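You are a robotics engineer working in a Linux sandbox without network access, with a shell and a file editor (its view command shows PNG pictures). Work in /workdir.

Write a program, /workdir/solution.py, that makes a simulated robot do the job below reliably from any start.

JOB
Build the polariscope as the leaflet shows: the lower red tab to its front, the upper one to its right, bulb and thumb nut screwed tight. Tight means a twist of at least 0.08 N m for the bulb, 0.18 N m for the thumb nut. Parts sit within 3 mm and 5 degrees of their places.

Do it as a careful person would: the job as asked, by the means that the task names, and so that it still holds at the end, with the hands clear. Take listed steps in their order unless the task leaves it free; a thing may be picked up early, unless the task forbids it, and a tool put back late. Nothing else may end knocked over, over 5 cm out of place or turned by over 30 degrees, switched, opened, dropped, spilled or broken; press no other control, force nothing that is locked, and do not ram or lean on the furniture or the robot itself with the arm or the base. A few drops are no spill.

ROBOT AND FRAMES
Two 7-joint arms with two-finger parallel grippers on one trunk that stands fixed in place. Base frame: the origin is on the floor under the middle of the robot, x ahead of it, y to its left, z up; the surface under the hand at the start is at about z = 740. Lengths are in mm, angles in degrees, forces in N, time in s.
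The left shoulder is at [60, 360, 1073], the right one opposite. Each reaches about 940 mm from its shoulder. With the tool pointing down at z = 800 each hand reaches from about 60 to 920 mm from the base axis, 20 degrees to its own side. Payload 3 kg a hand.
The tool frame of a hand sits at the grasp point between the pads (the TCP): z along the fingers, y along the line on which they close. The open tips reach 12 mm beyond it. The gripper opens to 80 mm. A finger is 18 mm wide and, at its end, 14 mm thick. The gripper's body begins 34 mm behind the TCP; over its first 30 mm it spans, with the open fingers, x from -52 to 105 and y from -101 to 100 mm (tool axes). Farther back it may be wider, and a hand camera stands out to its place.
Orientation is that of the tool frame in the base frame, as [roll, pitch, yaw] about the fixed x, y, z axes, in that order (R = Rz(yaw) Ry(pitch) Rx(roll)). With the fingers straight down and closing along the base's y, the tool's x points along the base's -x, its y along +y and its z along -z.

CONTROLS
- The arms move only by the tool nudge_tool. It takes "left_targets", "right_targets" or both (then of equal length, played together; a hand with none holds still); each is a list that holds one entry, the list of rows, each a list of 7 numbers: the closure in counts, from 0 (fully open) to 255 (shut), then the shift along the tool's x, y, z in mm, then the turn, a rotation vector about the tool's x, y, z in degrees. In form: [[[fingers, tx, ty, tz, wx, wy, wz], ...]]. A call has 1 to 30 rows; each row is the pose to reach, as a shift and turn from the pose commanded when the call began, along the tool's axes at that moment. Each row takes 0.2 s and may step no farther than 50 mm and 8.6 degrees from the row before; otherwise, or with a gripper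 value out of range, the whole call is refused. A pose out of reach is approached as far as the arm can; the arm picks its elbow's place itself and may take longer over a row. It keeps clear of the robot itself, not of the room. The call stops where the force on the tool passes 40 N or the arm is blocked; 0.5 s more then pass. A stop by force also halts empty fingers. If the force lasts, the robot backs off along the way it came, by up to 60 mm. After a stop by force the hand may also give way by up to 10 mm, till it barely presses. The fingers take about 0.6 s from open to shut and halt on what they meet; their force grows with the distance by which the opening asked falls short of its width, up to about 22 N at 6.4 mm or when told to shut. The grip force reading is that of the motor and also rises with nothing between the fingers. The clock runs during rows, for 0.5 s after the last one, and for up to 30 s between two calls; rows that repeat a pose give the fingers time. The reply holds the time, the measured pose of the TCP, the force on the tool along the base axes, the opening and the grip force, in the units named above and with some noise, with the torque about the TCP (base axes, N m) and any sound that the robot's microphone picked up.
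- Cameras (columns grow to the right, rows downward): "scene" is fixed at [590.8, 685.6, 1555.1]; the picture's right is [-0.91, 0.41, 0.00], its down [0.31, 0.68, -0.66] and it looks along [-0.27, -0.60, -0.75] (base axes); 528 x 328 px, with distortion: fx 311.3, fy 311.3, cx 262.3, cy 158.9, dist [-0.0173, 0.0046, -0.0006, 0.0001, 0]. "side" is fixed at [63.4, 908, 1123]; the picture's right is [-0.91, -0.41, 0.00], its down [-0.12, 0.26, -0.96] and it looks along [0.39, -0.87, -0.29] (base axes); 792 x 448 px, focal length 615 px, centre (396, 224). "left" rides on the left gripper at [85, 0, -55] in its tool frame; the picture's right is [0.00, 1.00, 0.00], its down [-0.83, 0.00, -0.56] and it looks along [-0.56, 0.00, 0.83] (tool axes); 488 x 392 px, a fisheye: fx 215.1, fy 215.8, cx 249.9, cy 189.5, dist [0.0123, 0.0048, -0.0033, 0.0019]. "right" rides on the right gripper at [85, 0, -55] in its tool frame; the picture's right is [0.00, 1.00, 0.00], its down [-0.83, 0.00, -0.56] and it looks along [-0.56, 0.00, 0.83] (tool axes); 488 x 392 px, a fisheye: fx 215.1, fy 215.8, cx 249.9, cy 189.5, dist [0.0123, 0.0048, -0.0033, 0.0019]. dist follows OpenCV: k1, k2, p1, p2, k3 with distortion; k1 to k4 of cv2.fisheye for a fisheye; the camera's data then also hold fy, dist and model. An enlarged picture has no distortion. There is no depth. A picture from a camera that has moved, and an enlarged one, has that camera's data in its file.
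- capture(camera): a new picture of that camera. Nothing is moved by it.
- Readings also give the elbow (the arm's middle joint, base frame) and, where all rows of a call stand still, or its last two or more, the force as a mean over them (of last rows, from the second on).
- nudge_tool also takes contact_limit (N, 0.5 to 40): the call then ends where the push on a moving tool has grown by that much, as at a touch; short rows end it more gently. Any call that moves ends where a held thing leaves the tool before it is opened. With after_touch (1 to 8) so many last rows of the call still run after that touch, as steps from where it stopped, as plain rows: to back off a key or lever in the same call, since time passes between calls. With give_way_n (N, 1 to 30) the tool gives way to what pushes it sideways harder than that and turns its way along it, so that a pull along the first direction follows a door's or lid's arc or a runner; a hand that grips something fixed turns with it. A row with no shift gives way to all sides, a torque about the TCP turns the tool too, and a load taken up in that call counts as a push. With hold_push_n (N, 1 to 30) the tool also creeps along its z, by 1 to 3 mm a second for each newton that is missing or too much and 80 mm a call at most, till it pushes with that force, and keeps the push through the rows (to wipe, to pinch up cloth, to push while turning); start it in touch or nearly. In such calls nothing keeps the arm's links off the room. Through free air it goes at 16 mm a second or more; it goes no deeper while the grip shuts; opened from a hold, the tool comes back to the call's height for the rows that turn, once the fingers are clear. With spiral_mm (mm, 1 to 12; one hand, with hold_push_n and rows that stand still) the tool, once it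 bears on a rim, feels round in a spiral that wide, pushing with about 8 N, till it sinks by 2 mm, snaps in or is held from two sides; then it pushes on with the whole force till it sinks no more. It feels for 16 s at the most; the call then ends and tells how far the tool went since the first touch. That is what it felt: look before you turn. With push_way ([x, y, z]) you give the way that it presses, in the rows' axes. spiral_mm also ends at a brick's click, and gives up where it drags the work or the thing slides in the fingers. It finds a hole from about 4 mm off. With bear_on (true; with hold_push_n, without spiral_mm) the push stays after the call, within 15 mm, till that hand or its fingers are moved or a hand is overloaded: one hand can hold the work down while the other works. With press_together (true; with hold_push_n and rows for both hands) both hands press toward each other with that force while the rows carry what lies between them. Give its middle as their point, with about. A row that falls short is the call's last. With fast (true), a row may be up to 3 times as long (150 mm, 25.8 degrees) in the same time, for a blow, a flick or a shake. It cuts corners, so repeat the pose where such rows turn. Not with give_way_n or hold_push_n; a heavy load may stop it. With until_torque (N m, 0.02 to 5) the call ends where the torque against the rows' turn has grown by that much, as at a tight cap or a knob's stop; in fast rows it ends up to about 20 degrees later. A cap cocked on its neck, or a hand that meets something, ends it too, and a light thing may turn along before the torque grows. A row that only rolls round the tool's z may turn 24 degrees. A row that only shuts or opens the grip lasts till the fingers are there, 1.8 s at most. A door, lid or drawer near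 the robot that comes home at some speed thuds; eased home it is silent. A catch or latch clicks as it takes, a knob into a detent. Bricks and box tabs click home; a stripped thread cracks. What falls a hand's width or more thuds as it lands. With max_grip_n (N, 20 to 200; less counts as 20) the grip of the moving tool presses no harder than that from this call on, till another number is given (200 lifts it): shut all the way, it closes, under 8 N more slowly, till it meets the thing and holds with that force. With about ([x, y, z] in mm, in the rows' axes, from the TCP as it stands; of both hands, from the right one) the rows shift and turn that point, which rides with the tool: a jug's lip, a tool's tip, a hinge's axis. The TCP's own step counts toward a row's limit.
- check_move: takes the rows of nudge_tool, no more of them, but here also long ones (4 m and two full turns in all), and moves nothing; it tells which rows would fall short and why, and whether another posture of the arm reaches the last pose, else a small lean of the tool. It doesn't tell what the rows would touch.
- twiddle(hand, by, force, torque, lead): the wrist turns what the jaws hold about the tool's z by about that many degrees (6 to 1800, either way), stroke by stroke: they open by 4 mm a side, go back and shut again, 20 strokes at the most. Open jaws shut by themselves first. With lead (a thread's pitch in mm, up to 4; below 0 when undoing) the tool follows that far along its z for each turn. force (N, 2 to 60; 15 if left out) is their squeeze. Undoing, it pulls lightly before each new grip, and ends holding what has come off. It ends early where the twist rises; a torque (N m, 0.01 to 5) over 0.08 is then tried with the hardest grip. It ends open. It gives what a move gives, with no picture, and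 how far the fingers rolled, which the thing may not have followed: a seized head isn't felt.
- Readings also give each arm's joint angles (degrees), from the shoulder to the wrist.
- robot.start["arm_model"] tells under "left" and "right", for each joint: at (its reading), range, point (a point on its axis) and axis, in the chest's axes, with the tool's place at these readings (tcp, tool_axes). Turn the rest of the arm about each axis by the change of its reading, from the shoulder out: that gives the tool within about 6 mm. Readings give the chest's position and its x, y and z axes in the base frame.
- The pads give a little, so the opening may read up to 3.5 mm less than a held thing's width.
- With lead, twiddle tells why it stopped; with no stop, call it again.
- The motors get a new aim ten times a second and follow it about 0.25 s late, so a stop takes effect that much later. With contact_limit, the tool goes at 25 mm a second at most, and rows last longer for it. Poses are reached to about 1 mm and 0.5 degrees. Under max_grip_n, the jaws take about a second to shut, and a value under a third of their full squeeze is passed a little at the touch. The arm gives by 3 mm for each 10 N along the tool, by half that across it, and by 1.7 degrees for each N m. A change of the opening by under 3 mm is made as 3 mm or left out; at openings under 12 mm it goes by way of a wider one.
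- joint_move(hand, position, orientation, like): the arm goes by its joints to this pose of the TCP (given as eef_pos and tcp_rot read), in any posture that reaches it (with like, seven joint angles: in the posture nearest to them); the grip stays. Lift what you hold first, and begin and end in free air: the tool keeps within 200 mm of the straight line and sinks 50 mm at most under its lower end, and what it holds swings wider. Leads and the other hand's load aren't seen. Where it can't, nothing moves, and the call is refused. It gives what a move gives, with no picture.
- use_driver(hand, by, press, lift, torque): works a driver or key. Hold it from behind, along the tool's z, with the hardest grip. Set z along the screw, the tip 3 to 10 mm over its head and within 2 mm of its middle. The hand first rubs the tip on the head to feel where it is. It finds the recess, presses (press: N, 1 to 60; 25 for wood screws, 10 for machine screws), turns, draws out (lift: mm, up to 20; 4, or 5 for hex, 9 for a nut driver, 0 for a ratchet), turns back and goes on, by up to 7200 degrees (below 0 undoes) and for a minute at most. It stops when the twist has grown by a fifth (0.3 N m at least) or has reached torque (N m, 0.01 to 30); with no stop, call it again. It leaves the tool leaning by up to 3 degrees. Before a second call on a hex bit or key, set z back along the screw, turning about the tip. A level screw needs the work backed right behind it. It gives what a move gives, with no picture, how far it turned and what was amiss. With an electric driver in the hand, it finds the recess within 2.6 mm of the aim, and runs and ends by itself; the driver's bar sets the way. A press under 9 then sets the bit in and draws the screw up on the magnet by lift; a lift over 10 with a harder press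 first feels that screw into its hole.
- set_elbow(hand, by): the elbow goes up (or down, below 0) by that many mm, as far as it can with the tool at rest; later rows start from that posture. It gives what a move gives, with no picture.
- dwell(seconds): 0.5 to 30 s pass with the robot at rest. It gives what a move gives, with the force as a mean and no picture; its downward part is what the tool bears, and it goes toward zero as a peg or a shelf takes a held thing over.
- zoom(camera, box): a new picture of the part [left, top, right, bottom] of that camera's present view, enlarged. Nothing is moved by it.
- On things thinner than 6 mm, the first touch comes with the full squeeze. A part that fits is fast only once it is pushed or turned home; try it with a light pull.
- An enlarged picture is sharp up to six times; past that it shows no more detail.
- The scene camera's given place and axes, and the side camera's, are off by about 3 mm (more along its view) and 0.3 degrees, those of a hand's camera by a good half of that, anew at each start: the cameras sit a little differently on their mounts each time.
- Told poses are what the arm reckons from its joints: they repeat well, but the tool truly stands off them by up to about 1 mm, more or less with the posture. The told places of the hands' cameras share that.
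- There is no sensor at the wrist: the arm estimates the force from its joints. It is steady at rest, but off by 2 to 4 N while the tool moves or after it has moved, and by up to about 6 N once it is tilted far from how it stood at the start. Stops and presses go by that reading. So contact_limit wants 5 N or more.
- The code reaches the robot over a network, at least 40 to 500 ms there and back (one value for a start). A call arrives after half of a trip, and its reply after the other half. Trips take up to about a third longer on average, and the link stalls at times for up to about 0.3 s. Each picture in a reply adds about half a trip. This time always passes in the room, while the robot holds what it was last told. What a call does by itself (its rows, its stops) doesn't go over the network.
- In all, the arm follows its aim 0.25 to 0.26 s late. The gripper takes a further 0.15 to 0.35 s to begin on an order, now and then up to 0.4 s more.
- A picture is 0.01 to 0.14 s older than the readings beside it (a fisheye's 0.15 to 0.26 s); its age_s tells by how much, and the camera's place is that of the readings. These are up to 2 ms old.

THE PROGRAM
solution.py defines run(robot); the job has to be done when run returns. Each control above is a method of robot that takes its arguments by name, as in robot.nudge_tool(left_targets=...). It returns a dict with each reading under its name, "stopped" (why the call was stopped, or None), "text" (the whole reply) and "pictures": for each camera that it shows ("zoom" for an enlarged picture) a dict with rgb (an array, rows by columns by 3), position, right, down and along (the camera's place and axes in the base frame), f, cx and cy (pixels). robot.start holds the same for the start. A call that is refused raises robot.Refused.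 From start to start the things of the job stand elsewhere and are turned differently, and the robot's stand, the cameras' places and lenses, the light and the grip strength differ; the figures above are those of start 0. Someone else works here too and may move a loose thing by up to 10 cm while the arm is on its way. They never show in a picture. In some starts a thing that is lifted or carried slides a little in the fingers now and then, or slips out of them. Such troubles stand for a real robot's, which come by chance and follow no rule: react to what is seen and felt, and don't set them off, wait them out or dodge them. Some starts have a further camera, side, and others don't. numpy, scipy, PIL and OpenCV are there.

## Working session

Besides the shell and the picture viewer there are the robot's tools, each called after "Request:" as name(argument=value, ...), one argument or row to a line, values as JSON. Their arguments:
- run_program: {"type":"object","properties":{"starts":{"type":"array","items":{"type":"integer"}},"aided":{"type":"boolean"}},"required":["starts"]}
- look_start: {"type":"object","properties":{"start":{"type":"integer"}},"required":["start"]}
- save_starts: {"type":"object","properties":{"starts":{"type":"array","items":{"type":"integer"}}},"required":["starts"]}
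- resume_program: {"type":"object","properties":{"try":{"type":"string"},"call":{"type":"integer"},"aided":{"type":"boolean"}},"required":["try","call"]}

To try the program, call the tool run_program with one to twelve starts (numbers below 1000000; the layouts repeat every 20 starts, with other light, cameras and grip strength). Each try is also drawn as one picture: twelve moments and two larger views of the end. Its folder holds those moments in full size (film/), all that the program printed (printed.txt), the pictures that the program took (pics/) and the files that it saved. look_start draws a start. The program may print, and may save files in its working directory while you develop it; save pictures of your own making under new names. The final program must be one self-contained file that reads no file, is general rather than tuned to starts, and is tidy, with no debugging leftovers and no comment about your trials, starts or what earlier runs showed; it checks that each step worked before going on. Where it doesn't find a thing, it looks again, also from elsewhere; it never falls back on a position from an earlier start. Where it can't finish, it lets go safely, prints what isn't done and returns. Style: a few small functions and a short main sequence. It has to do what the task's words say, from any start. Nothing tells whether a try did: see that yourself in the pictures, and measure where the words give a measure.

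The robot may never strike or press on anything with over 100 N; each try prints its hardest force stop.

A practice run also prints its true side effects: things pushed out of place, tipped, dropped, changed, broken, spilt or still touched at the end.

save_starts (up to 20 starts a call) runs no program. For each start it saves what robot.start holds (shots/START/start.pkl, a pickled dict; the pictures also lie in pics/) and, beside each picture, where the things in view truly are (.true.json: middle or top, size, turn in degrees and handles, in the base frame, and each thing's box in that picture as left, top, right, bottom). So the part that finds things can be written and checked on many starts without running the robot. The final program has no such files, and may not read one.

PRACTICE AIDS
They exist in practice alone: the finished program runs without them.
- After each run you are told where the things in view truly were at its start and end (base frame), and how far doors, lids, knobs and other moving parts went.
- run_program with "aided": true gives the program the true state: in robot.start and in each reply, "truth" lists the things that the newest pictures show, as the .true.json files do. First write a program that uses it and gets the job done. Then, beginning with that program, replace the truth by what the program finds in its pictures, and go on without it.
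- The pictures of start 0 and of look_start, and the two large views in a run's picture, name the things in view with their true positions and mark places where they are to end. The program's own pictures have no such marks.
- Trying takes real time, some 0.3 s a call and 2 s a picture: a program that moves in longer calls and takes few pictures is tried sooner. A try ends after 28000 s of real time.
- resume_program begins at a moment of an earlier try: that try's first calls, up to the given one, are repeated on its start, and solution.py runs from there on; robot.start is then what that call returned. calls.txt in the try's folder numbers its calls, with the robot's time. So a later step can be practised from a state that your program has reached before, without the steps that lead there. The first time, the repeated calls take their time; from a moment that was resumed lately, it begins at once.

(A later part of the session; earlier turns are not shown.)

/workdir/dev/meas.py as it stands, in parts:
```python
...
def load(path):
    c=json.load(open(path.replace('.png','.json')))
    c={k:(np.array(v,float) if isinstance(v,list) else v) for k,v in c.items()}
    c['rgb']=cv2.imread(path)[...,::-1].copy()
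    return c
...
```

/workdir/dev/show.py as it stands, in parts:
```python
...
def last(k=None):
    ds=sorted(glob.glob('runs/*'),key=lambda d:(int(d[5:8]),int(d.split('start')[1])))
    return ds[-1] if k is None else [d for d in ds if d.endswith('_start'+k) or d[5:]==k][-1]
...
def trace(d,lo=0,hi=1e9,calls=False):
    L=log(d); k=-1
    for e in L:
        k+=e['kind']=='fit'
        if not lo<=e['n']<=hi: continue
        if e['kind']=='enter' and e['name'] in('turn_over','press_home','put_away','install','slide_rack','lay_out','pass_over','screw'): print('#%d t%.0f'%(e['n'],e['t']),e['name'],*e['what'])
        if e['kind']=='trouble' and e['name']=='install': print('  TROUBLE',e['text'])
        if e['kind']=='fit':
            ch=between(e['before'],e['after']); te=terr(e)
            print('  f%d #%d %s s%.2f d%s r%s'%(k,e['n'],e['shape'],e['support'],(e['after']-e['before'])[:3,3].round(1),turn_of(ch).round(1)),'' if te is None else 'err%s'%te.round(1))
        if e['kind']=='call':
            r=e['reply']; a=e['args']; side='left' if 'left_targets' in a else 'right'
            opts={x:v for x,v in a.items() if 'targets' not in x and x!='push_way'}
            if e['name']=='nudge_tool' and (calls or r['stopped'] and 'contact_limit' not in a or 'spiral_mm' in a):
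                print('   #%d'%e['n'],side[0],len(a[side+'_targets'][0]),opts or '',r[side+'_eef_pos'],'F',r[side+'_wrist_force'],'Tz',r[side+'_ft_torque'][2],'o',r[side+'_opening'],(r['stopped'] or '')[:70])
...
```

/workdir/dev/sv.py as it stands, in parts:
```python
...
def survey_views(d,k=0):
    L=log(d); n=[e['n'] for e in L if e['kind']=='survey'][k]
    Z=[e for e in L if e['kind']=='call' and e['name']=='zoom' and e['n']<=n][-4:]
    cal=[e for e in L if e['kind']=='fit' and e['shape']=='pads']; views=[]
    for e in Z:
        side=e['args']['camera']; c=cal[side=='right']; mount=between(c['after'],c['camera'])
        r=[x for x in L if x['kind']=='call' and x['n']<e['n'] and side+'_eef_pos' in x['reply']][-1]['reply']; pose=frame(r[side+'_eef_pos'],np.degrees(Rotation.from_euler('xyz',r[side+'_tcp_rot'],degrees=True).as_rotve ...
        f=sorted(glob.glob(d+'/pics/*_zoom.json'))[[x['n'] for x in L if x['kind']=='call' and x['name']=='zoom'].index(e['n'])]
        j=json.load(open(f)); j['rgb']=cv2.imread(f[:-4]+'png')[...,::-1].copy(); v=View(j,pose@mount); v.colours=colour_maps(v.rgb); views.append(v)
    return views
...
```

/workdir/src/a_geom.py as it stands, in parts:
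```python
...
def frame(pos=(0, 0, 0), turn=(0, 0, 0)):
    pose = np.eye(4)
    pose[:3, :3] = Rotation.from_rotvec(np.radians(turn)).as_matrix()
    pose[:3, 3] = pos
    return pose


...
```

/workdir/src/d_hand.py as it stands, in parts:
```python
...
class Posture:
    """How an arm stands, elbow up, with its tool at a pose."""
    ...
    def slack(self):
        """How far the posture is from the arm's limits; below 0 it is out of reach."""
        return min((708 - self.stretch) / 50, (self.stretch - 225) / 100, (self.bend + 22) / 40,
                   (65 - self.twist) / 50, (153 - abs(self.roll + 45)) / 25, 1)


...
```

```bash
cd /workdir && python3 dev/show.py c 1 30 47 | cut -c1-170; python3 dev/show.py c 19 268 320 | cut -c1-170
```

```text
runs/028_start1
   #30 r 18  [461.7, -420.0, 811.5] F [0.2, -1.6, -0.5] Tz 0.02 o 29.4 
  f4 #31 BULB s0.88 d[-0.2 -0.4 -0.1] r[-0.5  0.  -0. ] err[ 0.2 -0.3 -0.5]
   #32 r 7  [431.0, -420.2, 791.5] F [1.5, -1.1, 1.7] Tz 0.33 o 29.4 
   #33 r 13 {'contact_limit': 8.0} [431.3, -420.8, 756.3] F [-0.4, -0.9, 1.0] Tz 0.28 o 29.4 
   #34 r 2  [431.3, -420.8, 756.3] F [-0.4, -0.7, 1.0] Tz 0.29 o 12.5 
   #35 r 5  [431.3, -420.8, 781.6] F [1.1, -1.2, 1.6] Tz -0.02 o 12.5 
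#35 t96 pass_over right
   #36 r 24  [480.3, -94.1, 967.3] F [-0.8, -1.9, -1.3] Tz 0.31 o 12.2 
   #37 r 8  [489.5, -25.6, 1003.4] F [-0.7, -0.1, -0.9] Tz 0.22 o 12.2 
   #38 l 24  [521.0, 126.6, 1081.1] F [-1.4, 0.3, -0.9] Tz -0.17 o 41.1 
   #39 l 7  [538.7, 77.1, 1086.9] F [-1.1, -0.2, -2.7] Tz -0.17 o 41.1 
   #40 l 6  [510.3, 43.2, 1038.5] F [-1.7, -1.3, -2.1] Tz -0.29 o 41.1 
  f5 #41 BULB s0.95 d[ 0.  -0.3  0.1] r[-0.1 -0.1  0. ] err[ 11.6  -3.8 -15.9]
   #42 l 4  [509.7, 18.3, 1038.1] F [-1.3, 1.0, -2.1] Tz -0.29 o 41.1 
   #43 l 11 {'contact_limit': 8.0} [499.2, -0.1, 1020.9] F [0.7, -0.9, -1.8] Tz -0.42 o 41.1 
   #44 l 2  [499.3, -0.1, 1020.8] F [1.8, 0.0, -2.0] Tz -0.43 o 25.2 
   #45 r 2  [489.7, -25.9, 1003.5] F [0.6, -0.2, -1.5] Tz 0.25 o 27.3 
   #46 r 9  [511.4, -110.0, 1040.0] F [-1.3, -1.3, -1.5] Tz 0.02 o 27.3 
   #47 r 24  [493.4, -151.7, 1040.8] F [0.3, -1.8, -2.3] Tz 0.26 o 27.3 stopped in row 6 (right hand): the arm was blocked; the commanded pose
  TROUBLE the right arm did not get there (stopped in row 6 (right hand): the arm was blocked; the commanded pose is now the measured one)
#47 t127 put_away left
#47 t127 put_away left
#47 t127 put_away left
#47 t127 put_away left
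#47 t127 put_away left
#47 t127 put_away left
#47 t127 put_away left
#47 t127 put_away left
#47 t127 put_away left
#47 t127 put_away left
#47 t127 put_away left
#47 t127 put_away left
#47 t127 put_away left
runs/028_start19
   #268 r 2  [612.2, 70.3, 956.8] F [0.9, -0.6, -1.0] Tz -0.22 o 39.7 
   #269 r 2  [612.1, 70.5, 957.3] F [1.2, 0.4, -0.4] Tz -0.2 o 25.3 
   #270 r 24 {'until_torque': 0.21} [613.3, 70.9, 957.2] F [1.5, 1.6, 0.1] Tz -0.32 o 25.0 stopped in row 2 (right hand): the torque grew by the amount asked; th
   #271 r 2  [612.5, 70.2, 957.1] F [0.5, -1.4, -0.6] Tz -0.09 o 40.0 
   #272 r 7  [606.8, 100.2, 1012.1] F [1.2, -0.7, 0.3] Tz 0.09 o 40.0 
  f95 #273 NUT s0.65 d[-0.2 -0.7 -0.1] r[-0.3  0.4  0. ] err[0.1 0.2 0.1]
#273 t661 slide_rack
#273 t661 install upper filter
   #274 r 18  [486.0, -49.3, 808.5] F [0.3, -0.4, -0.6] Tz -0.03 o 73.0 
  f96 #275 FILTER s0.81 d[-0.4 -0.1 -0.5] r[-0.1  0.   1.4] err[ 0.3  0.7 -0.5]
  f97 #275 FILTER s0.33 d[-1.1 -3.1 -0.3] r[-0.   0.  -2.7] err[-0.4 -2.2 17.2]
   #276 r 7  [464.2, -70.2, 788.3] F [1.2, -0.2, 0.7] Tz -0.03 o 73.0 
   #277 r 13 {'contact_limit': 8.0} [463.5, -70.4, 753.2] F [0.4, 0.1, -0.5] Tz 0.06 o 73.0 
   #278 r 2  [463.6, -70.4, 753.1] F [0.4, 0.1, -0.4] Tz 0.06 o 57.0 
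   #279 r 5  [463.3, -70.9, 777.5] F [0.6, 0.7, -0.9] Tz -0.14 o 57.0 
   #280 r 19  [564.8, 49.0, 997.4] F [1.2, 0.0, -0.6] Tz -0.01 o 57.0 
  f98 #281 ARM s0.75 d[ 0.6 -0.3 -0.7] r[ 0.1 -0.1 -0.3] err[-0.1  0.4  0.3]
  f99 #282 FILTER s0.80 d[ 0.2 -0.2  0.3] r[-0.1  0.2  0.1] err[-0.   0.3  0.2]
  f100 #282 FILTER s0.81 d[ 0.2 -0.2  0.3] r[-0.1  0.2  0.1] err[-0.   0.3  0.2]
  f101 #282 FILTER s0.80 d[ 0.2 -0.2 -5.7] r[-0.1  0.2  0.1] err[-0.   0.3  0.2]
  f102 #282 FILTER s0.81 d[ 0.2 -0.2  6.3] r[-0.1  0.1 -0.1] err[-0.   0.3  0.2]
  f103 #282 FILTER s0.80 d[ 0.2 -0.2 12.3] r[-0.   0.2  0.3] err[0.  0.3 0.2]
  f104 #282 FILTER s0.19 d[ 0.1 -0.   6.3] r[-0.3  0.4  1.1] err[ -0.    0.5 -11.8]
   #283 r 7  [543.3, 70.7, 964.3] F [0.4, -0.8, -0.3] Tz -0.03 o 57.0 
   #284 r 5 {'contact_limit': 8.0} [543.5, 70.7, 948.8] F [1.0, 0.2, 0.2] Tz 0.1 o 57.0 
   #285 r 7 {'contact_limit': 8.0} [542.8, 71.0, 940.0] F [-0.5, 0.7, 3.3] Tz -0.04 o 57.0 
   #286 r 3  [544.2, 71.2, 939.9] F [-1.5, 0.3, 3.2] Tz -0.05 o 57.0 
   #287 r 2  [544.1, 71.1, 939.9] F [0.6, 0.5, -0.8] Tz -0.03 o 72.0 
   #288 r 8  [566.3, 49.5, 993.9] F [-0.2, -0.2, -0.8] Tz -0.02 o 72.0 
  f105 #289 FILTER s0.83 d[-0.5  0.   0.2] r[ 0.2  0.1 -0.3] err[ 0.   0.5 -0.1]
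#289 t694 slide_rack
#289 t694 install magnifier
   #290 r 19  [450.4, -210.4, 808.5] F [0.0, 0.5, 0.0] Tz -0.13 o 72.0 
  f106 #291 MAGNIFIER s0.92 d[ 1.4 -0.  -0.3] r[-0.  0.  0.] err[ 0.5  0.  -0.3]
  f107 #291 MAGNIFIER s0.58 d[ 1.4 -0.  -0.3] r[-0.  0. -0.] err[ 0.5  0.  11.7]
   #292 r 6  [423.1, -218.2, 788.8] F [-0.2, -0.5, 0.4] Tz -0.14 o 72.0 
   #293 r 13 {'contact_limit': 8.0} [423.1, -217.2, 752.7] F [0.8, 0.2, 0.2] Tz 0.02 o 72.0 
   #294 r 2  [423.2, -217.3, 752.7] F [0.4, 0.2, -0.1] Tz -0.1 o 57.0 
   #295 r 5  [423.3, -217.5, 777.4] F [-0.1, 1.0, -0.4] Tz -0.08 o 57.0 
   #296 r 19  [564.3, 92.1, 998.5] F [-0.4, 0.6, -1.4] Tz -0.35 o 57.0 
  f108 #297 FILTER s0.78 d[-0.1 -0.2 -0.9] r[ 0.2 -0.1  0. ] err[-0.   0.2  0.1]
  f109 #298 MAGNIFIER s0.93 d[0.2 0.2 0.4] r[-0.  -0.1 -0. ] err[0.5 0.4 0.4]
  f110 #298 MAGNIFIER s0.93 d[0.2 0.2 0.4] r[-0.  -0.1 -0. ] err[0.5 0.4 0.4]
  f111 #298 MAGNIFIER s0.93 d[ 0.2  0.2 -5.5] r[-0.  -0.1 -0. ] err[0.5 0.4 0.5]
  f112 #298 MAGNIFIER s0.93 d[0.2 0.2 6.4] r[-0.  -0.1 -0. ] err[0.5 0.4 0.4]
  f113 #298 MAGNIFIER s0.92 d[ 0.2  0.2 12.4] r[ 0.  -0.1 -0. ] err[0.5 0.4 0.4]
  f114 #298 MAGNIFIER s0.34 d[0.5 0.6 5. ] r[-0.2  1.3 -0. ] err[  0.8   0.8 -13. ]
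   #299 r 7  [543.2, 70.6, 975.4] F [0.3, 0.3, -0.6] Tz -0.04 o 57.0 
   #300 r 5 {'contact_limit': 8.0} [543.6, 70.4, 960.9] F [0.4, 0.7, -0.9] Tz -0.03 o 57.0 
   #301 r 7 {'contact_limit': 8.0} [544.0, 71.3, 952.0] F [-1.1, -0.2, 5.2] Tz -0.01 o 57.0 
   #302 r 3  [544.2, 71.1, 952.0] F [-1.8, 0.2, 5.5] Tz 0.0 o 57.0 
   #303 r 2  [544.2, 71.1, 952.1] F [0.4, 0.7, -0.2] Tz 0.06 o 72.0 
   #304 r 7  [565.9, 91.7, 1004.6] F [-0.5, -0.5, -0.2] Tz -0.07 o 72.0 
  f115 #305 MAGNIFIER s0.93 d[-2.   2.1  0.3] r[-0.2  0.3  0. ] err[0.4 0.4 0.2]
  TROUBLE it sits 3.1 mm off and 0.3 mm high, leaning by 0.4 and turned by 0.0 degrees
#305 t726 install magnifier
   #306 r 22  [398.4, -449.3, 1041.6] F [0.1, -0.2, -0.6] Tz -0.08 o 72.0 
   #307 l 18  [568.0, 58.1, 1007.3] F [-0.3, -0.6, -0.7] Tz -0.17 o 72.6 
  f116 #308 MAGNIFIER s0.92 d[ 0.1 -0.8 -0.3] r[-0.  -0.1 -0. ] err[ 0.4 -0.4 -0.1]
   #309 l 7  [542.4, 72.9, 987.1] F [-1.3, -1.3, -1.1] Tz -0.19 o 72.6 
   #310 l 13 {'contact_limit': 8.0} [543.1, 73.2, 952.8] F [-1.1, 1.1, -1.3] Tz -0.1 o 72.6 
   #311 l 2  [543.1, 73.2, 952.9] F [-1.0, 1.0, -1.2] Tz -0.1 o 57.3 
   #312 l 5  [542.8, 73.1, 977.7] F [0.3, 0.8, -3.7] Tz -0.07 o 57.3 
   #313 l 7  [569.8, 55.8, 997.4] F [-1.7, -0.5, -2.1] Tz -0.03 o 57.3 
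  f117 #314 FILTER s0.18 d[-2.4  2.8 -0.4] r[-0.   0.1 -0.3] err[-28.4  18.1 -43.4]
  TROUBLE the upper filter is not where it was
#314 t748 put_away left
   #315 l 18  [498.9, 179.6, 771.9] F [-0.2, -1.7, -1.8] Tz -0.03 o 57.3 
   #316 l 5 {'contact_limit': 8.0} [498.9, 179.7, 765.3] F [-0.6, -0.5, -0.6] Tz -0.12 o 57.3 stopped in row 4 (left hand): the force on the tool changed by as much
   #317 l 2  [498.9, 179.7, 765.3] F [-0.8, -0.2, -0.7] Tz -0.11 o 72.3 
   #318 l 8  [499.3, 180.6, 1040.6] F [0.0, 0.3, -2.5] Tz 0.01 o 72.3 
   #319 l 16  [600.1, 200.1, 1059.4] F [-0.8, 0.1, -1.4] Tz -0.26 o 80.0 
```

```bash
cd /workdir && python3 dev/show.py s 19 108 115 116 117 && python3 - <<'EOF'
import sys; sys.path.insert(0,'dev')
from show import *
L=log(last('19'))
for e in L:
    if e['kind']=='fit' and 289<=e['n']<=314 and e.get('truth') and e['shape']!='MAGNIFIER' or e['kind']=='fit' and e['n'] in(305,308):
        print(e['n'],[(t['name'][:6],t['centre'],t['yaw'],t['tilt']) for t in e['truth'] if t['centre'][2]>900])
    if e['kind']=='call' and 300<=e['n']<=313 and e['name']=='nudge_tool':
        s='left' if 'left_targets' in e['args'] else 'right'; print(e['n'],e['reply'][s+'_tcp_rot'],e['reply']['text'][-130:].replace('\n',' ') if 'sound' in e['reply']['text'] or 'click' in e['reply']['text'] else '')
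EOF
```

```text
289 [('polari', [544.0, 64.0, 936.0], 0.0, 1), ('filter', [571.0, 70.0, 929.0], -90.0, 1), ('thumb ', [613.0, 70.0, 950.0], 80.0, 1)]
297 [('polari', [544.0, 64.0, 936.0], 0.0, 1), ('filter', [571.0, 70.0, 929.0], -90.0, 1), ('magnif', [565.0, 92.0, 992.0], -59.0, 1), ('thumb ', [613.0, 70.0, 950.0], 80.0, 1)]
300 [179.9, -0.2, -135.1] 
301 [-179.9, 0.0, -135.2] 
302 [-179.9, 0.0, -135.2] 
303 [-180.0, 0.0, -135.2] 
304 [-180.0, 0.0, -135.2] 
305 [('polari', [542.0, 66.0, 936.0], 0.0, 1), ('filter', [570.0, 71.0, 929.0], -90.0, 1), ('magnif', [542.0, 73.0, 946.0], -59.0, 0), ('thumb ', [613.0, 71.0, 950.0], 80.0, 1)]
306 [-179.8, -19.8, 179.8] 
307 [-179.7, -0.1, 149.8] 
308 [('polari', [542.0, 66.0, 936.0], 0.0, 1), ('filter', [570.0, 71.0, 929.0], -90.0, 1), ('magnif', [542.0, 73.0, 946.0], -59.0, 0), ('thumb ', [613.0, 71.0, 950.0], 80.0, 1)]
309 [-179.5, 0.3, 149.8] 
310 [180.0, 0.5, 149.8] 
311 [180.0, 0.5, 149.8] 
312 [180.0, 0.5, 149.8] 
313 [179.9, 0.1, 149.8] 
314 [('polari', [570.0, 49.0, 981.0], 0.0, 1), ('filter', [571.0, 70.0, 929.0], -90.0, 1), ('magnif', [570.0, 56.0, 990.0], -59.0, 0), ('thumb ', [613.0, 70.0, 950.0], 80.0, 1)]
```

View /workdir/pics/sheet.png

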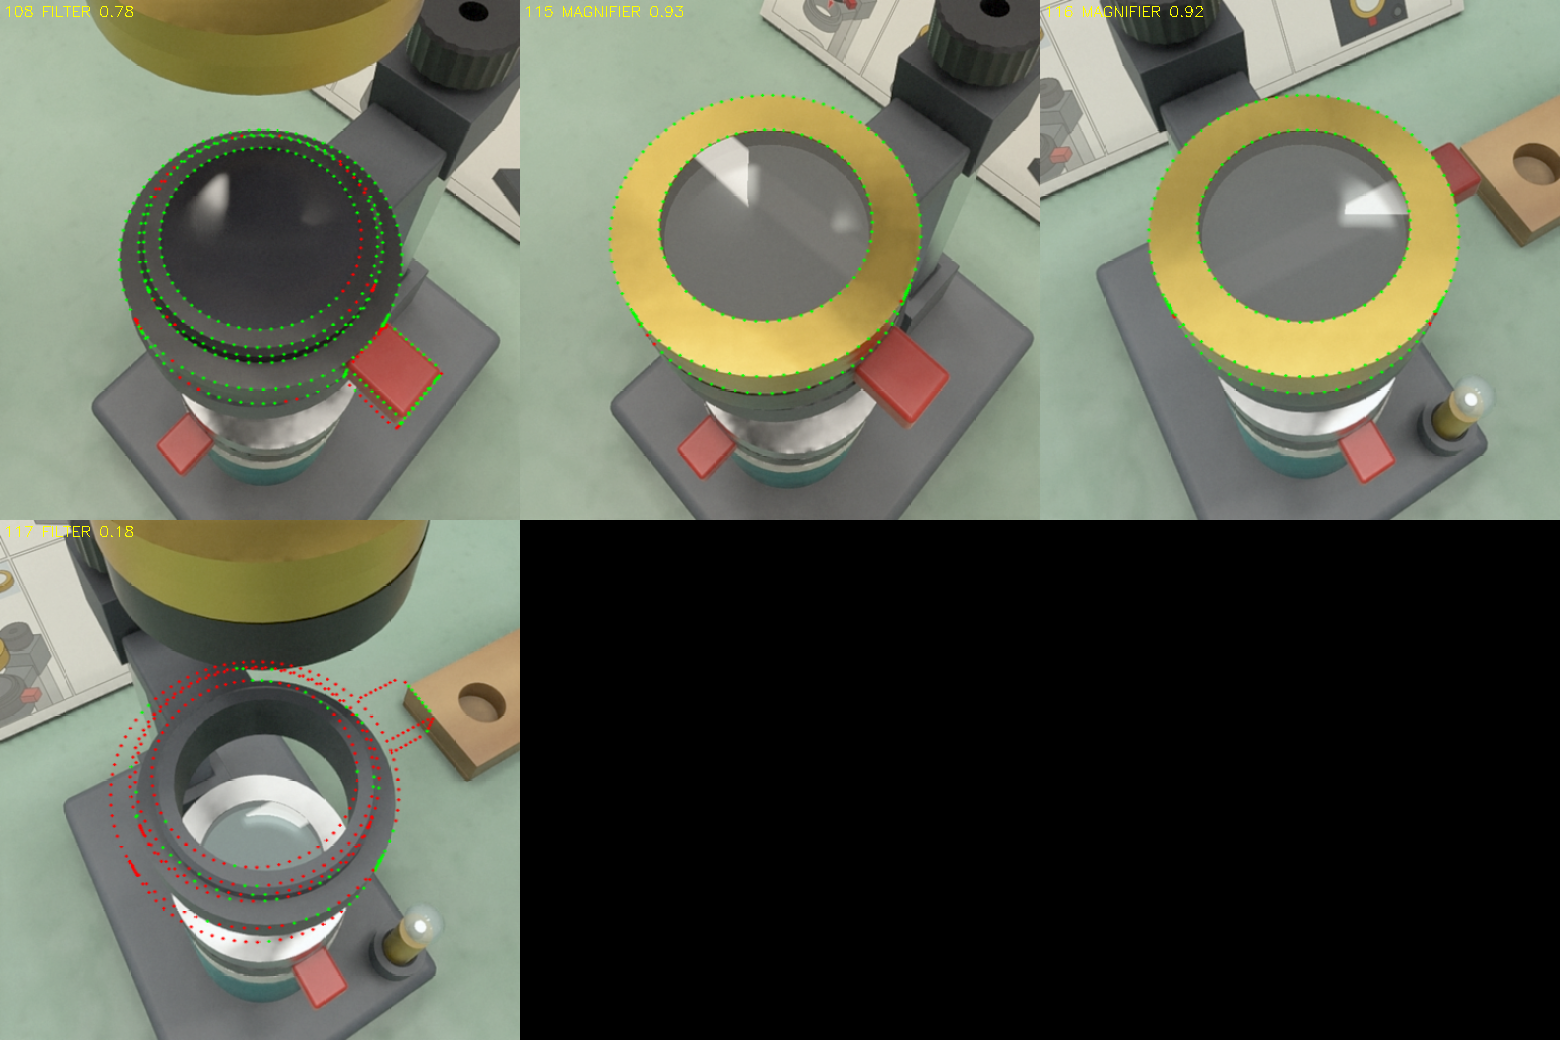

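```bash
cd /workdir && python3 - <<'EOF'
import sys; sys.path.insert(0,'dev')
from show import *
for s,lo,hi in (('1',28,47),('16',44,48)):
  L=log(last(s))
  for e in L:
    if e['kind']=='call' and lo<=e['n']<=hi and e['name']=='nudge_tool' and 'right_targets' in e['args']:
        r=e['reply']; P=frame(r['right_eef_pos'],np.degrees(Rotation.from_euler('xyz',r['right_tcp_rot'],degrees=True).as_rotvec())); p=Posture('right',P)
        print(e['n'],np.round(r['right_eef_pos']),np.round(r['right_tcp_rot']),np.round(r['right_joint angles']),np.round(r['right_elbow']),'roll %d twist %d bend %d slack %.2f'%(p.roll,p.twist,p.bend,p.slack()))
print(L[-1].keys())
e=[e for e in log(last('1')) if e['kind']=='call' and e['n']==47][0]; print(np.round(e['args']['right_targets'][0][:8])); print(e['reply']['text'][:300])
import pickle
am=pickle.load(open('shots/0/start.pkl','rb'))['arm_model']['right']; print([j['range'] for j in (am['joints'] if 'joints' in am else am) ] if not isinstance(am,dict) or 'joints' in am else am.keys())
EOF
python3 dev/show.py t 4 150 215 | grep -v 'f.* \(FILTER\|STAGE\)' | cut -c1-150
```

```text
28 [ 449. -420.  757.] [-180.   -0.   90.] [-27.  22.  11. 152. -33.   7. 106.] [ 239. -435. 1336.] roll 79 twist 1 bend 5 slack 0.68
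29 [ 449. -420.  794.] [-180.   -0.   90.] [-33.  14.  19. 155. -22.  12.  97.] [ 204. -421. 1360.] roll 80 twist 1 bend 10 slack 0.82
30 [ 462. -420.  812.] [180.   0. 180.] [-55.  15.  40. 153. -32.  18.  15.] [ 185. -448. 1362.] roll -8 twist 0 bend 15 slack 0.93
32 [ 431. -420.  792.] [ 180.    0. -180.] [-51.  16.  33. 156. -40.  13.  19.] [ 190. -451. 1358.] roll -10 twist 1 bend 9 slack 0.72
33 [ 431. -421.  756.] [ 180.    0. -179.] [-42.  23.  21. 152. -54.  10.  30.] [ 224. -469. 1333.] roll -12 twist 3 bend 3 slack 0.63
34 [ 431. -421.  756.] [ 180.    0. -179.] [-42.  23.  21. 152. -54.  10.  30.] [ 224. -469. 1333.] roll -12 twist 3 bend 3 slack 0.63
35 [ 431. -421.  782.] [ 180.   -0. -179.] [-49.  18.  30. 155. -45.  12.  23.] [ 200. -459. 1351.] roll -11 twist 1 bend 7 slack 0.74
36 [480. -94. 967.] [ 151.   34. -125.] [-69.  58.  87. 143. -29.  32. -26.] [ 235. -581. 1238.] roll -87 twist 61 bend 49 slack 0.08
37 [ 490.  -26. 1003.] [ 141.   38. -116.] [-55.  68.  88. 129. -22.  46. -34.] [ 296. -554. 1188.] roll -88 twist 59 bend 67 slack 0.12
45 [ 490.  -26. 1004.] [ 141.   38. -116.] [-55.  68.  88. 128. -22.  46. -34.] [ 297. -553. 1188.] roll -88 twist 58 bend 67 slack 0.13
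46 [ 511. -110. 1040.] [ 141.   38. -116.] [-66.  69.  93. 127. -19.  58. -38.] [ 253. -595. 1192.] roll -88 twist 51 bend 76 slack 0.26
47 [ 493. -152. 1041.] [ 150.   32. -121.] [-79.  62.  99. 137. -24.  52. -29.] [ 193. -612. 1233.] roll -81 twist 47 bend 65 slack 0.34
45 [ 490.  -25. 1003.] [ 141.   38. -116.] [  5.   9.  19. 125.  57.  65. -88.] [ 183. -322. 1373.] roll -88 twist 59 bend 67 slack 0.12
46 [ 511. -110. 1039.] [ 141.   38. -116.] [ -1.   4.  14. 124.  52.  76. -89.] [ 165. -342. 1382.] roll -89 twist 52 bend 76 slack 0.25
47 [ 419. -394. 1041.] [ 176.   -9. -167.] [-25. -27.  18. 147.   8.  68. -26.] [   6. -307. 1391.] roll -18 twist 0 bend 67 slack 1.00
48 [ 401. -450. 1040.] [-180.  -20.  180.] [-31. -21.  18. 142.   1.  77. -16.] [  38. -317. 1396.] roll -10 twist 4 bend 77 slack 1.00
dict_keys(['kind', 't', 'n', 'name', 'args', 'reply'])
[[168.   0.  -0.  -0.  -0.  -0.  -0.]
 [168.  12.   4.  -8.   4.   1.   2.]
 [168.  23.   8. -17.   7.   1.   4.]
 [168.  35.  12. -25.  11.   2.   6.]
 [168.  47.  16. -33.  14.   3.   9.]
 [168.  58.  20. -42.  18.   4.  11.]
 [168.  70.  24. -50.  21.   5.  14.]
 [168.  82.  28. -58.  24.   6.  17.]]
time: 126.8
left_eef_pos: [499.1, 0.6, 1021.1]
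left_tcp_rot: [-141.3, 37.7, 116.5]
left_wrist_force: [0.2, 1.7, -2.0]
left_ft_torque: [-0.26, 0.11, -0.32]
left_opening: 25.2
left_grip_force: 28.4
left_joint angles: [32.8, 9.5, -7.4, 120.6, 59.7, 67.7, -85.1]
left_elbow: [176.9, 296.8, 1371.0]
right_
dict_keys(['at', 'range', 'point', 'axis', 'slides', 'tcp', 'tool_axes'])
runs/028_start4
  f56 #155 BASE s0.87 d[-0.3 -0.7 -0.4] r[-0.   0.   0.1] err[-0.4  0.1 -0.4]
  f57 #156 ROD s0.29 d[-0.2 -0.  -0.6] r[-0.2 -0.2  0. ] err[-2.4  1.6 -0.5]
  f58 #156 ROD s0.31 d[ 1.4  0.2 -0.6] r[-1.6 -0.1  0.1] err[-0.8  1.9 -0.5]
  f59 #156 ROD s0.30 d[-0.2 -0.1 -6.5] r[-0.2 -0.2  0. ] err[-2.4  1.6 -0.4]
  f60 #156 ROD s0.29 d[0.1 0.1 5.1] r[-0.1 -0.1  0. ] err[-2.1  1.8 -0.8]
  f61 #156 ROD s0.29 d[ 0.2  0.3 10.9] r[-0.1 -0.   0. ] err[-2.   1.9 -1. ]
  f62 #156 ROD s0.20 d[-1.  -3.2 -8.7] r[0.7 1.2 0. ] err[ -3.2  -1.6 -26.6]
  TROUBLE it does not show in the fingers
#156 t392 put_away right
   #161 r 6 {'hold_push_n': 10, 'spiral_mm': 3} [647.4, -326.4, 811.6] F [-2.5, -0.3, 0.0] Tz 0.12 o 12.0 stopped in row 6 (right hand): it sank and b
#163 t421 install rod
  f63 #166 ROD s0.20 d[-4.1 -2.1 -0.1] r[ 0. -0. -0.] err[ 4.2 12.6  3.5]
  TROUBLE the rod is not where it was
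#176 t449 install rod
  f64 #178 ROD s0.93 d[-0.2  1.  -0.4] r[ 0.1 -0.  -0. ] err[ 0.   0.7 -0.4]
  f65 #184 BASE s0.83 d[-0.4  0.2 -0.5] r[-0.   0.1 -0.1] err[-0.7  0.3 -0.5]
  f66 #185 ROD s0.83 d[ 0.7  1.2 -0.4] r[-0.6 -0.5 -0. ] err[-0.   1.1 -1.3]
  f67 #185 ROD s0.81 d[ 0.8  1.3 -0.5] r[-0.6 -0.5 -0.1] err[ 0.1  1.3 -1.4]
  f68 #185 ROD s0.83 d[ 0.6  1.1 -6.3] r[-0.6 -0.6 -0. ] err[-0.1  1.1 -1.2]
  f69 #185 ROD s0.82 d[0.8 1.3 5.4] r[-0.5 -0.5 -0. ] err[ 0.1  1.2 -1.5]
  f70 #185 ROD s0.82 d[ 0.8  1.4 11.3] r[-0.5 -0.4 -0. ] err[ 0.1  1.3 -1.6]
  f71 #185 ROD s0.43 d[0.5 0.9 8.4] r[-0.2 -0.2 -0. ] err[ -0.2   0.8 -10.5]
  f72 #191 ROD s0.94 d[-0.4 -0.4  0.1] r[ 0.2  0.3 -0. ] err[ 0.1  0.6 -0.7]
#191 t489 slide_rack
#191 t489 install column
  f73 #194 COLUMN s0.89 d[-0.6  0.6 -0.4] r[ 0.1 -0.1  1.2] err[-0.   0.9 -0.4]
  f74 #200 BASE s0.63 d[ 1.1  0.8 -0.5] r[ 0.  0. -0.] err[ 0.4  1.1 -0.5]
  f75 #201 COLUMN s0.87 d[ 0.7  0.2 -0.6] r[ 0.1 -0.3  0. ] err[ 0.6  1.1 -0.5]
  f76 #201 COLUMN s0.87 d[ 0.7  0.2 -0.6] r[ 0.1 -0.3  0. ] err[ 0.6  1.1 -0.5]
  f77 #201 COLUMN s0.87 d[ 0.7  0.2 -6.6] r[ 0.1 -0.3  0. ] err[ 0.6  1.1 -0.5]
  f78 #201 COLUMN s0.87 d[0.7 0.2 5.3] r[ 0.1 -0.3 -0. ] err[ 0.6  1.1 -0.6]
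  f79 #201 COLUMN s0.87 d[ 0.7  0.2 11.3] r[ 0.1 -0.3 -0. ] err[ 0.7  1.1 -0.6]
  f80 #201 COLUMN s0.43 d[3.7 0.1 9. ] r[ 0.  -1.4  0. ] err[ 3.7  1.  -8.9]
  f81 #207 COLUMN s0.83 d[ 0.5  0.4 -0. ] r[ 0.4 -0.3 -0. ] err[ 0.2  0.8 -0.6]
#207 t524 slide_rack
#207 t524 install filter arm
  f82 #210 ARM s0.84 d[ 1.8  0.6 -0.4] r[-0.   0.1 -0.3] err[ 0.2 -1.1 -0.4]
  f83 #210 ARM s0.40 d[ 2.   0.5 -0.2] r[-0.   0.   2.8] err[ 0.4 -1.2 25.8]
```

```bash
cd /workdir && python3 dev/show.py c 4 146 163 | grep -v 'f\(58\|59\|60\|61\|62\)' | cut -c1-150; python3 dev/show.py s 4 55 57 66; cp solution.py /tmp/sol_keep.py; cat > /tmp/exp.py <<'EOF'
def run(robot):
    def show(r): print(r['right_eef_pos'], r['right_tcp_rot'], r['right_joint angles'], r['right_elbow'], r['time'], r['stopped'], r['text'][-200:].replace('\n',' '))
    show(robot.dwell(seconds=.5))
    show(robot.set_elbow(hand='right', by=250))
    show(robot.set_elbow(hand='right', by=100))
EOF
cp /tmp/exp.py solution.py
```

```text
runs/028_start4
  f54 #146 FILTER s0.66 d[ 0.1 -0.4  0. ] r[0.  0.  0.1] err[-0.1 -0.9 -0.4]
#146 t366 slide_rack
#146 t366 install rod
   #147 l 22  [400.1, 449.9, 1039.2] F [-2.0, 1.8, -0.4] Tz 0.31 o 72.0 
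   #148 r 15  [672.1, -345.2, 862.4] F [-1.8, -2.2, 0.6] Tz -0.07 o 29.4 
  f55 #149 ROD s0.94 d[ 0.6  0.7 -0.6] r[ 0. -0. -0.] err[-0.2  0.1 -0.6]
   #150 r 7  [646.4, -330.8, 842.9] F [-1.0, -1.6, 0.0] Tz 0.1 o 29.4 
   #151 r 13 {'contact_limit': 8.0} [647.3, -331.1, 807.3] F [-1.7, -1.0, -0.3] Tz 0.13 o 29.4 
   #152 r 2  [647.3, -331.0, 807.4] F [-1.9, -1.3, 0.4] Tz 0.09 o 12.4 
   #153 r 5  [647.0, -331.1, 832.8] F [-1.7, -0.2, -0.8] Tz 0.03 o 12.4 
   #154 r 22  [556.8, -122.1, 882.1] F [-0.5, -1.1, -0.2] Tz 0.14 o 12.3 
  f56 #155 BASE s0.87 d[-0.3 -0.7 -0.4] r[-0.   0.   0.1] err[-0.4  0.1 -0.4]
  f57 #156 ROD s0.29 d[-0.2 -0.  -0.6] r[-0.2 -0.2  0. ] err[-2.4  1.6 -0.5]
  TROUBLE it does not show in the fingers
#156 t392 put_away right
   #157 r 22  [647.2, -331.0, 840.4] F [-2.4, -0.6, -1.1] Tz 0.06 o 12.3 
   #158 r 5 {'contact_limit': 8.0} [646.7, -331.7, 826.1] F [-1.4, -1.4, -0.3] Tz 0.29 o 12.3 
   #159 r 12 {'contact_limit': 8.0} [647.2, -331.8, 822.4] F [-2.9, -2.2, 0.3] Tz 0.11 o 12.2 stopped in row 6 (right hand): the force on the tool cha
   #160 r 6 {'hold_push_n': 10} [648.5, -330.4, 822.0] F [-0.3, -0.1, 9.3] Tz 0.12 o 12.2 
   #161 r 6 {'hold_push_n': 10, 'spiral_mm': 3} [647.4, -326.4, 811.6] F [-2.5, -0.3, 0.0] Tz 0.12 o 12.0 stopped in row 6 (right hand): it sank and b
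   #162 r 6 {'hold_push_n': 10} [648.4, -326.5, 811.6] F [-4.6, -1.3, 9.2] Tz 0.11 o 12.0 
   #163 r 2  [648.4, -326.7, 811.7] F [-0.9, -1.6, -1.4] Tz 0.11 o 27.0 
#163 t421 install rod
```

View /workdir/pics/sheet.png

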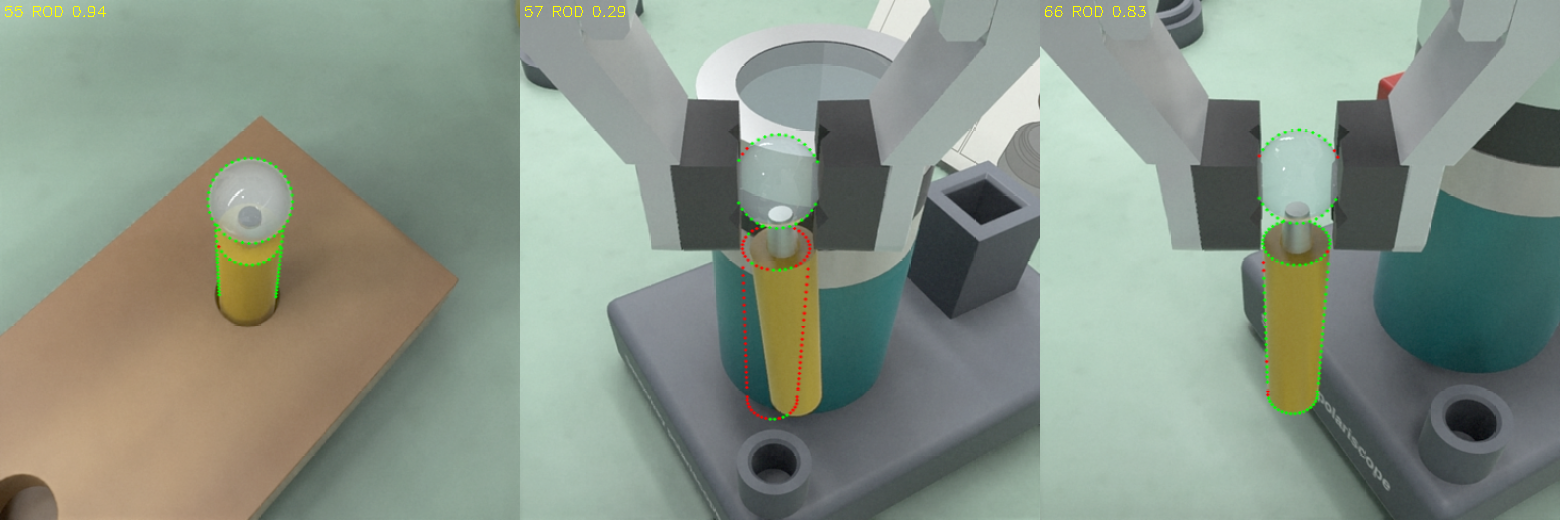

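Request:
resume_program(
  try="028_start1",
  call=37,
)

```text
start 1: the program ran to its end; ended at 109 s after 3 calls; force stops 0; side effects: ps bulb is still touched; picture: runs/029_start1/film.png
truly, at the start (base frame, mm): lamp housing middle [507.0, 83.0, 771.0], turned -178.0 degrees; diffuser ring middle [633.0, 203.0, 749.0], turned 134.0 degrees; polarising filter middle [391.0, 125.0, 749.0], turned -14.0 degrees; stage ring middle [289.0, 95.0, 746.0], turned -126.0 degrees; conoscope rod middle [524.0, -345.0, 779.0], turned -98.0 degrees; square column middle [541.0, -221.0, 833.0], turned -98.0 degrees; filter arm middle [408.0, 295.0, 753.0], turned -109.0 degrees; polarising filter middle [326.0, -212.0, 749.0], turned -4.0 degrees; magnifier ring middle [293.0, -23.0, 746.0], turned -103.0 degrees; bulb middle [440.0, -168.0, 753.0], turned 116.0 degrees; thumb nut middle [414.0, -250.0, 748.0], turned -125.0 degrees; parts rack middle [532.0, -285.0, 750.0], turned -98.0 degrees; leaflet middle [710.0, -149.0, 873.0], turned -94.0 degrees; polariscope base middle [470.0, -30.0, 775.0], turned -90.0 degrees; sample bag middle [792.0, 365.0, 750.0], turned -96.0 degrees; sample bag middle [800.0, 490.0, 750.0], turned -83.0 degrees
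truly, at the end (base frame, mm): lamp housing middle [507.0, 83.0, 771.0], turned -178.0 degrees; diffuser ring middle [633.0, 203.0, 749.0], turned 134.0 degrees; polarising filter middle [391.0, 125.0, 749.0], turned -14.0 degrees; stage ring middle [289.0, 95.0, 746.0], turned -126.0 degrees; conoscope rod middle [524.0, -345.0, 779.0], turned -98.0 degrees; square column middle [541.0, -221.0, 833.0], turned -98.0 degrees; filter arm middle [408.0, 295.0, 753.0], turned -109.0 degrees; polarising filter middle [326.0, -212.0, 749.0], turned -4.0 degrees; magnifier ring middle [293.0, -23.0, 746.0], turned -103.0 degrees; bulb middle [495.0, -10.0, 1012.0], turned -55.0 degrees; thumb nut middle [414.0, -250.0, 748.0], turned -125.0 degrees; polariscope base middle [470.0, -30.0, 775.0], turned -90.0 degrees; leaflet middle [710.0, -149.0, 873.0], turned -94.0 degrees; parts rack middle [532.0, -285.0, 750.0], turned -98.0 degrees
[489.6, -25.5, 1003.8] [140.9, 37.9, -116.5] [-55.0, 68.1, 87.8, 128.6, -22.3, 45.9, -34.1] [296.1, -554.0, 1188.1] 105.1 None ht_joint angles: [-55.0, 68.1, 87.8, 128.6, -22.3, 45.9, -34.1] right_elbow: [296.1, -554.0, 1188.1] chest position: [-0.0, 0.1, 1073.0] chest axes: [[1.0, 0.0, 0.0], [0.0, 1.0, 0.0], [0.0, 0.0, 1.0]]
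[490.0, -24.5, 1003.5] [140.7, 37.8, -116.5] [-19.1, 11.4, 44.7, 125.3, 52.5, 61.6, -84.9] [192.9, -343.9, 1371.0] 107.8 None bow: [192.9, -343.9, 1371.0] right hand out of reach, approached as far as the arm can: row 1 chest position: [-0.0, 0.2, 1073.0] chest axes: [[1.0, 0.0, 0.0], [0.0, 1.0, -0.0001], [0.0, 0.0001, 1.0]]
[490.3, -25.0, 1003.2] [140.7, 37.8, -116.5] [-19.2, 11.5, 44.7, 125.3, 52.5, 61.5, -84.9] [193.0, -345.0, 1371.0] 108.8 None ight_elbow: [193.0, -345.0, 1371.0] right hand out of reach, approached as far as the arm can: row 1 chest position: [-0.0, 0.1, 1073.0] chest axes: [[1.0, 0.0, 0.0], [0.0, 1.0, 0.0], [0.0, 0.0, 1.0]]
```

Request:
resume_program(
  try="028_start1",
  call=35,
)

```text
start 1: the program ran to its end; ended at 100 s after 3 calls; force stops 0; side effects: ps bulb is still touched; picture: runs/030_start1/film.png
truly, at the start (base frame, mm): lamp housing middle [507.0, 83.0, 771.0], turned -178.0 degrees; diffuser ring middle [633.0, 203.0, 749.0], turned 134.0 degrees; polarising filter middle [391.0, 125.0, 749.0], turned -14.0 degrees; stage ring middle [289.0, 95.0, 746.0], turned -126.0 degrees; conoscope rod middle [524.0, -345.0, 779.0], turned -98.0 degrees; square column middle [541.0, -221.0, 833.0], turned -98.0 degrees; filter arm middle [408.0, 295.0, 753.0], turned -109.0 degrees; polarising filter middle [326.0, -212.0, 749.0], turned -4.0 degrees; magnifier ring middle [293.0, -23.0, 746.0], turned -103.0 degrees; bulb middle [440.0, -168.0, 753.0], turned 116.0 degrees; thumb nut middle [414.0, -250.0, 748.0], turned -125.0 degrees; parts rack middle [532.0, -285.0, 750.0], turned -98.0 degrees; leaflet middle [710.0, -149.0, 873.0], turned -94.0 degrees; polariscope base middle [470.0, -30.0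, 775.0], turned -90.0 degrees; sample bag middle [792.0, 365.0, 750.0], turned -96.0 degrees; sample bag middle [800.0, 490.0, 750.0], turned -83.0 degrees
truly, at the end (base frame, mm): lamp housing middle [507.0, 83.0, 771.0], turned -178.0 degrees; diffuser ring middle [633.0, 203.0, 749.0], turned 134.0 degrees; polarising filter middle [391.0, 125.0, 749.0], turned -14.0 degrees; stage ring middle [289.0, 95.0, 746.0], turned -126.0 degrees; conoscope rod middle [524.0, -345.0, 779.0], turned -98.0 degrees; square column middle [541.0, -221.0, 833.0], turned -98.0 degrees; filter arm middle [408.0, 295.0, 753.0], turned -109.0 degrees; polarising filter middle [326.0, -212.0, 749.0], turned -4.0 degrees; magnifier ring middle [293.0, -23.0, 746.0], turned -103.0 degrees; bulb middle [449.0, -420.0, 778.0], turned -89.0 degrees; thumb nut middle [414.0, -250.0, 748.0], turned -125.0 degrees; parts rack middle [532.0, -285.0, 750.0], turned -98.0 degrees; leaflet middle [710.0, -149.0, 873.0], turned -94.0 degrees; polariscope base middle [470.0, -30.0, 775.0], turned -90.0 degrees; wipe box middle [810.0, -550.0, 770.0], turned -94.0 degrees
[431.3, -420.9, 781.4] [179.8, 0.0, -179.3] [-49.1, 18.1, 29.6, 155.3, -44.8, 12.4, 22.6] [200.0, -459.0, 1351.1] 97.2 None ght_joint angles: [-49.1, 18.1, 29.6, 155.3, -44.8, 12.4, 22.6] right_elbow: [200.0, -459.0, 1351.1] chest position: [-0.0, 0.1, 1073.0] chest axes: [[1.0, 0.0, 0.0], [0.0, 1.0, 0.0], [0.0, 0.0, 1.0]]
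[431.4, -420.8, 781.6] [179.9, 0.0, -179.3] [-33.4, 15.6, 17.2, 157.1, -28.9, 9.2, 11.1] [208.0, -428.0, 1356.0] 98.6 None bow: [208.0, -428.0, 1356.0] right hand out of reach, approached as far as the arm can: row 1 chest position: [-0.0, 0.2, 1073.0] chest axes: [[1.0, 0.0, 0.0], [0.0, 1.0, -0.0001], [0.0, 0.0001, 1.0]]
[431.3, -420.8, 781.4] [179.8, 0.0, -179.3] [-33.5, 15.6, 17.2, 157.1, -29.0, 9.2, 11.1] [208.0, -428.0, 1356.0] 99.6 None ight_elbow: [208.0, -428.0, 1356.0] right hand out of reach, approached as far as the arm can: row 1 chest position: [-0.0, 0.1, 1073.0] chest axes: [[1.0, 0.0, 0.0], [0.0, 1.0, 0.0], [0.0, 0.0, 1.0]]
```

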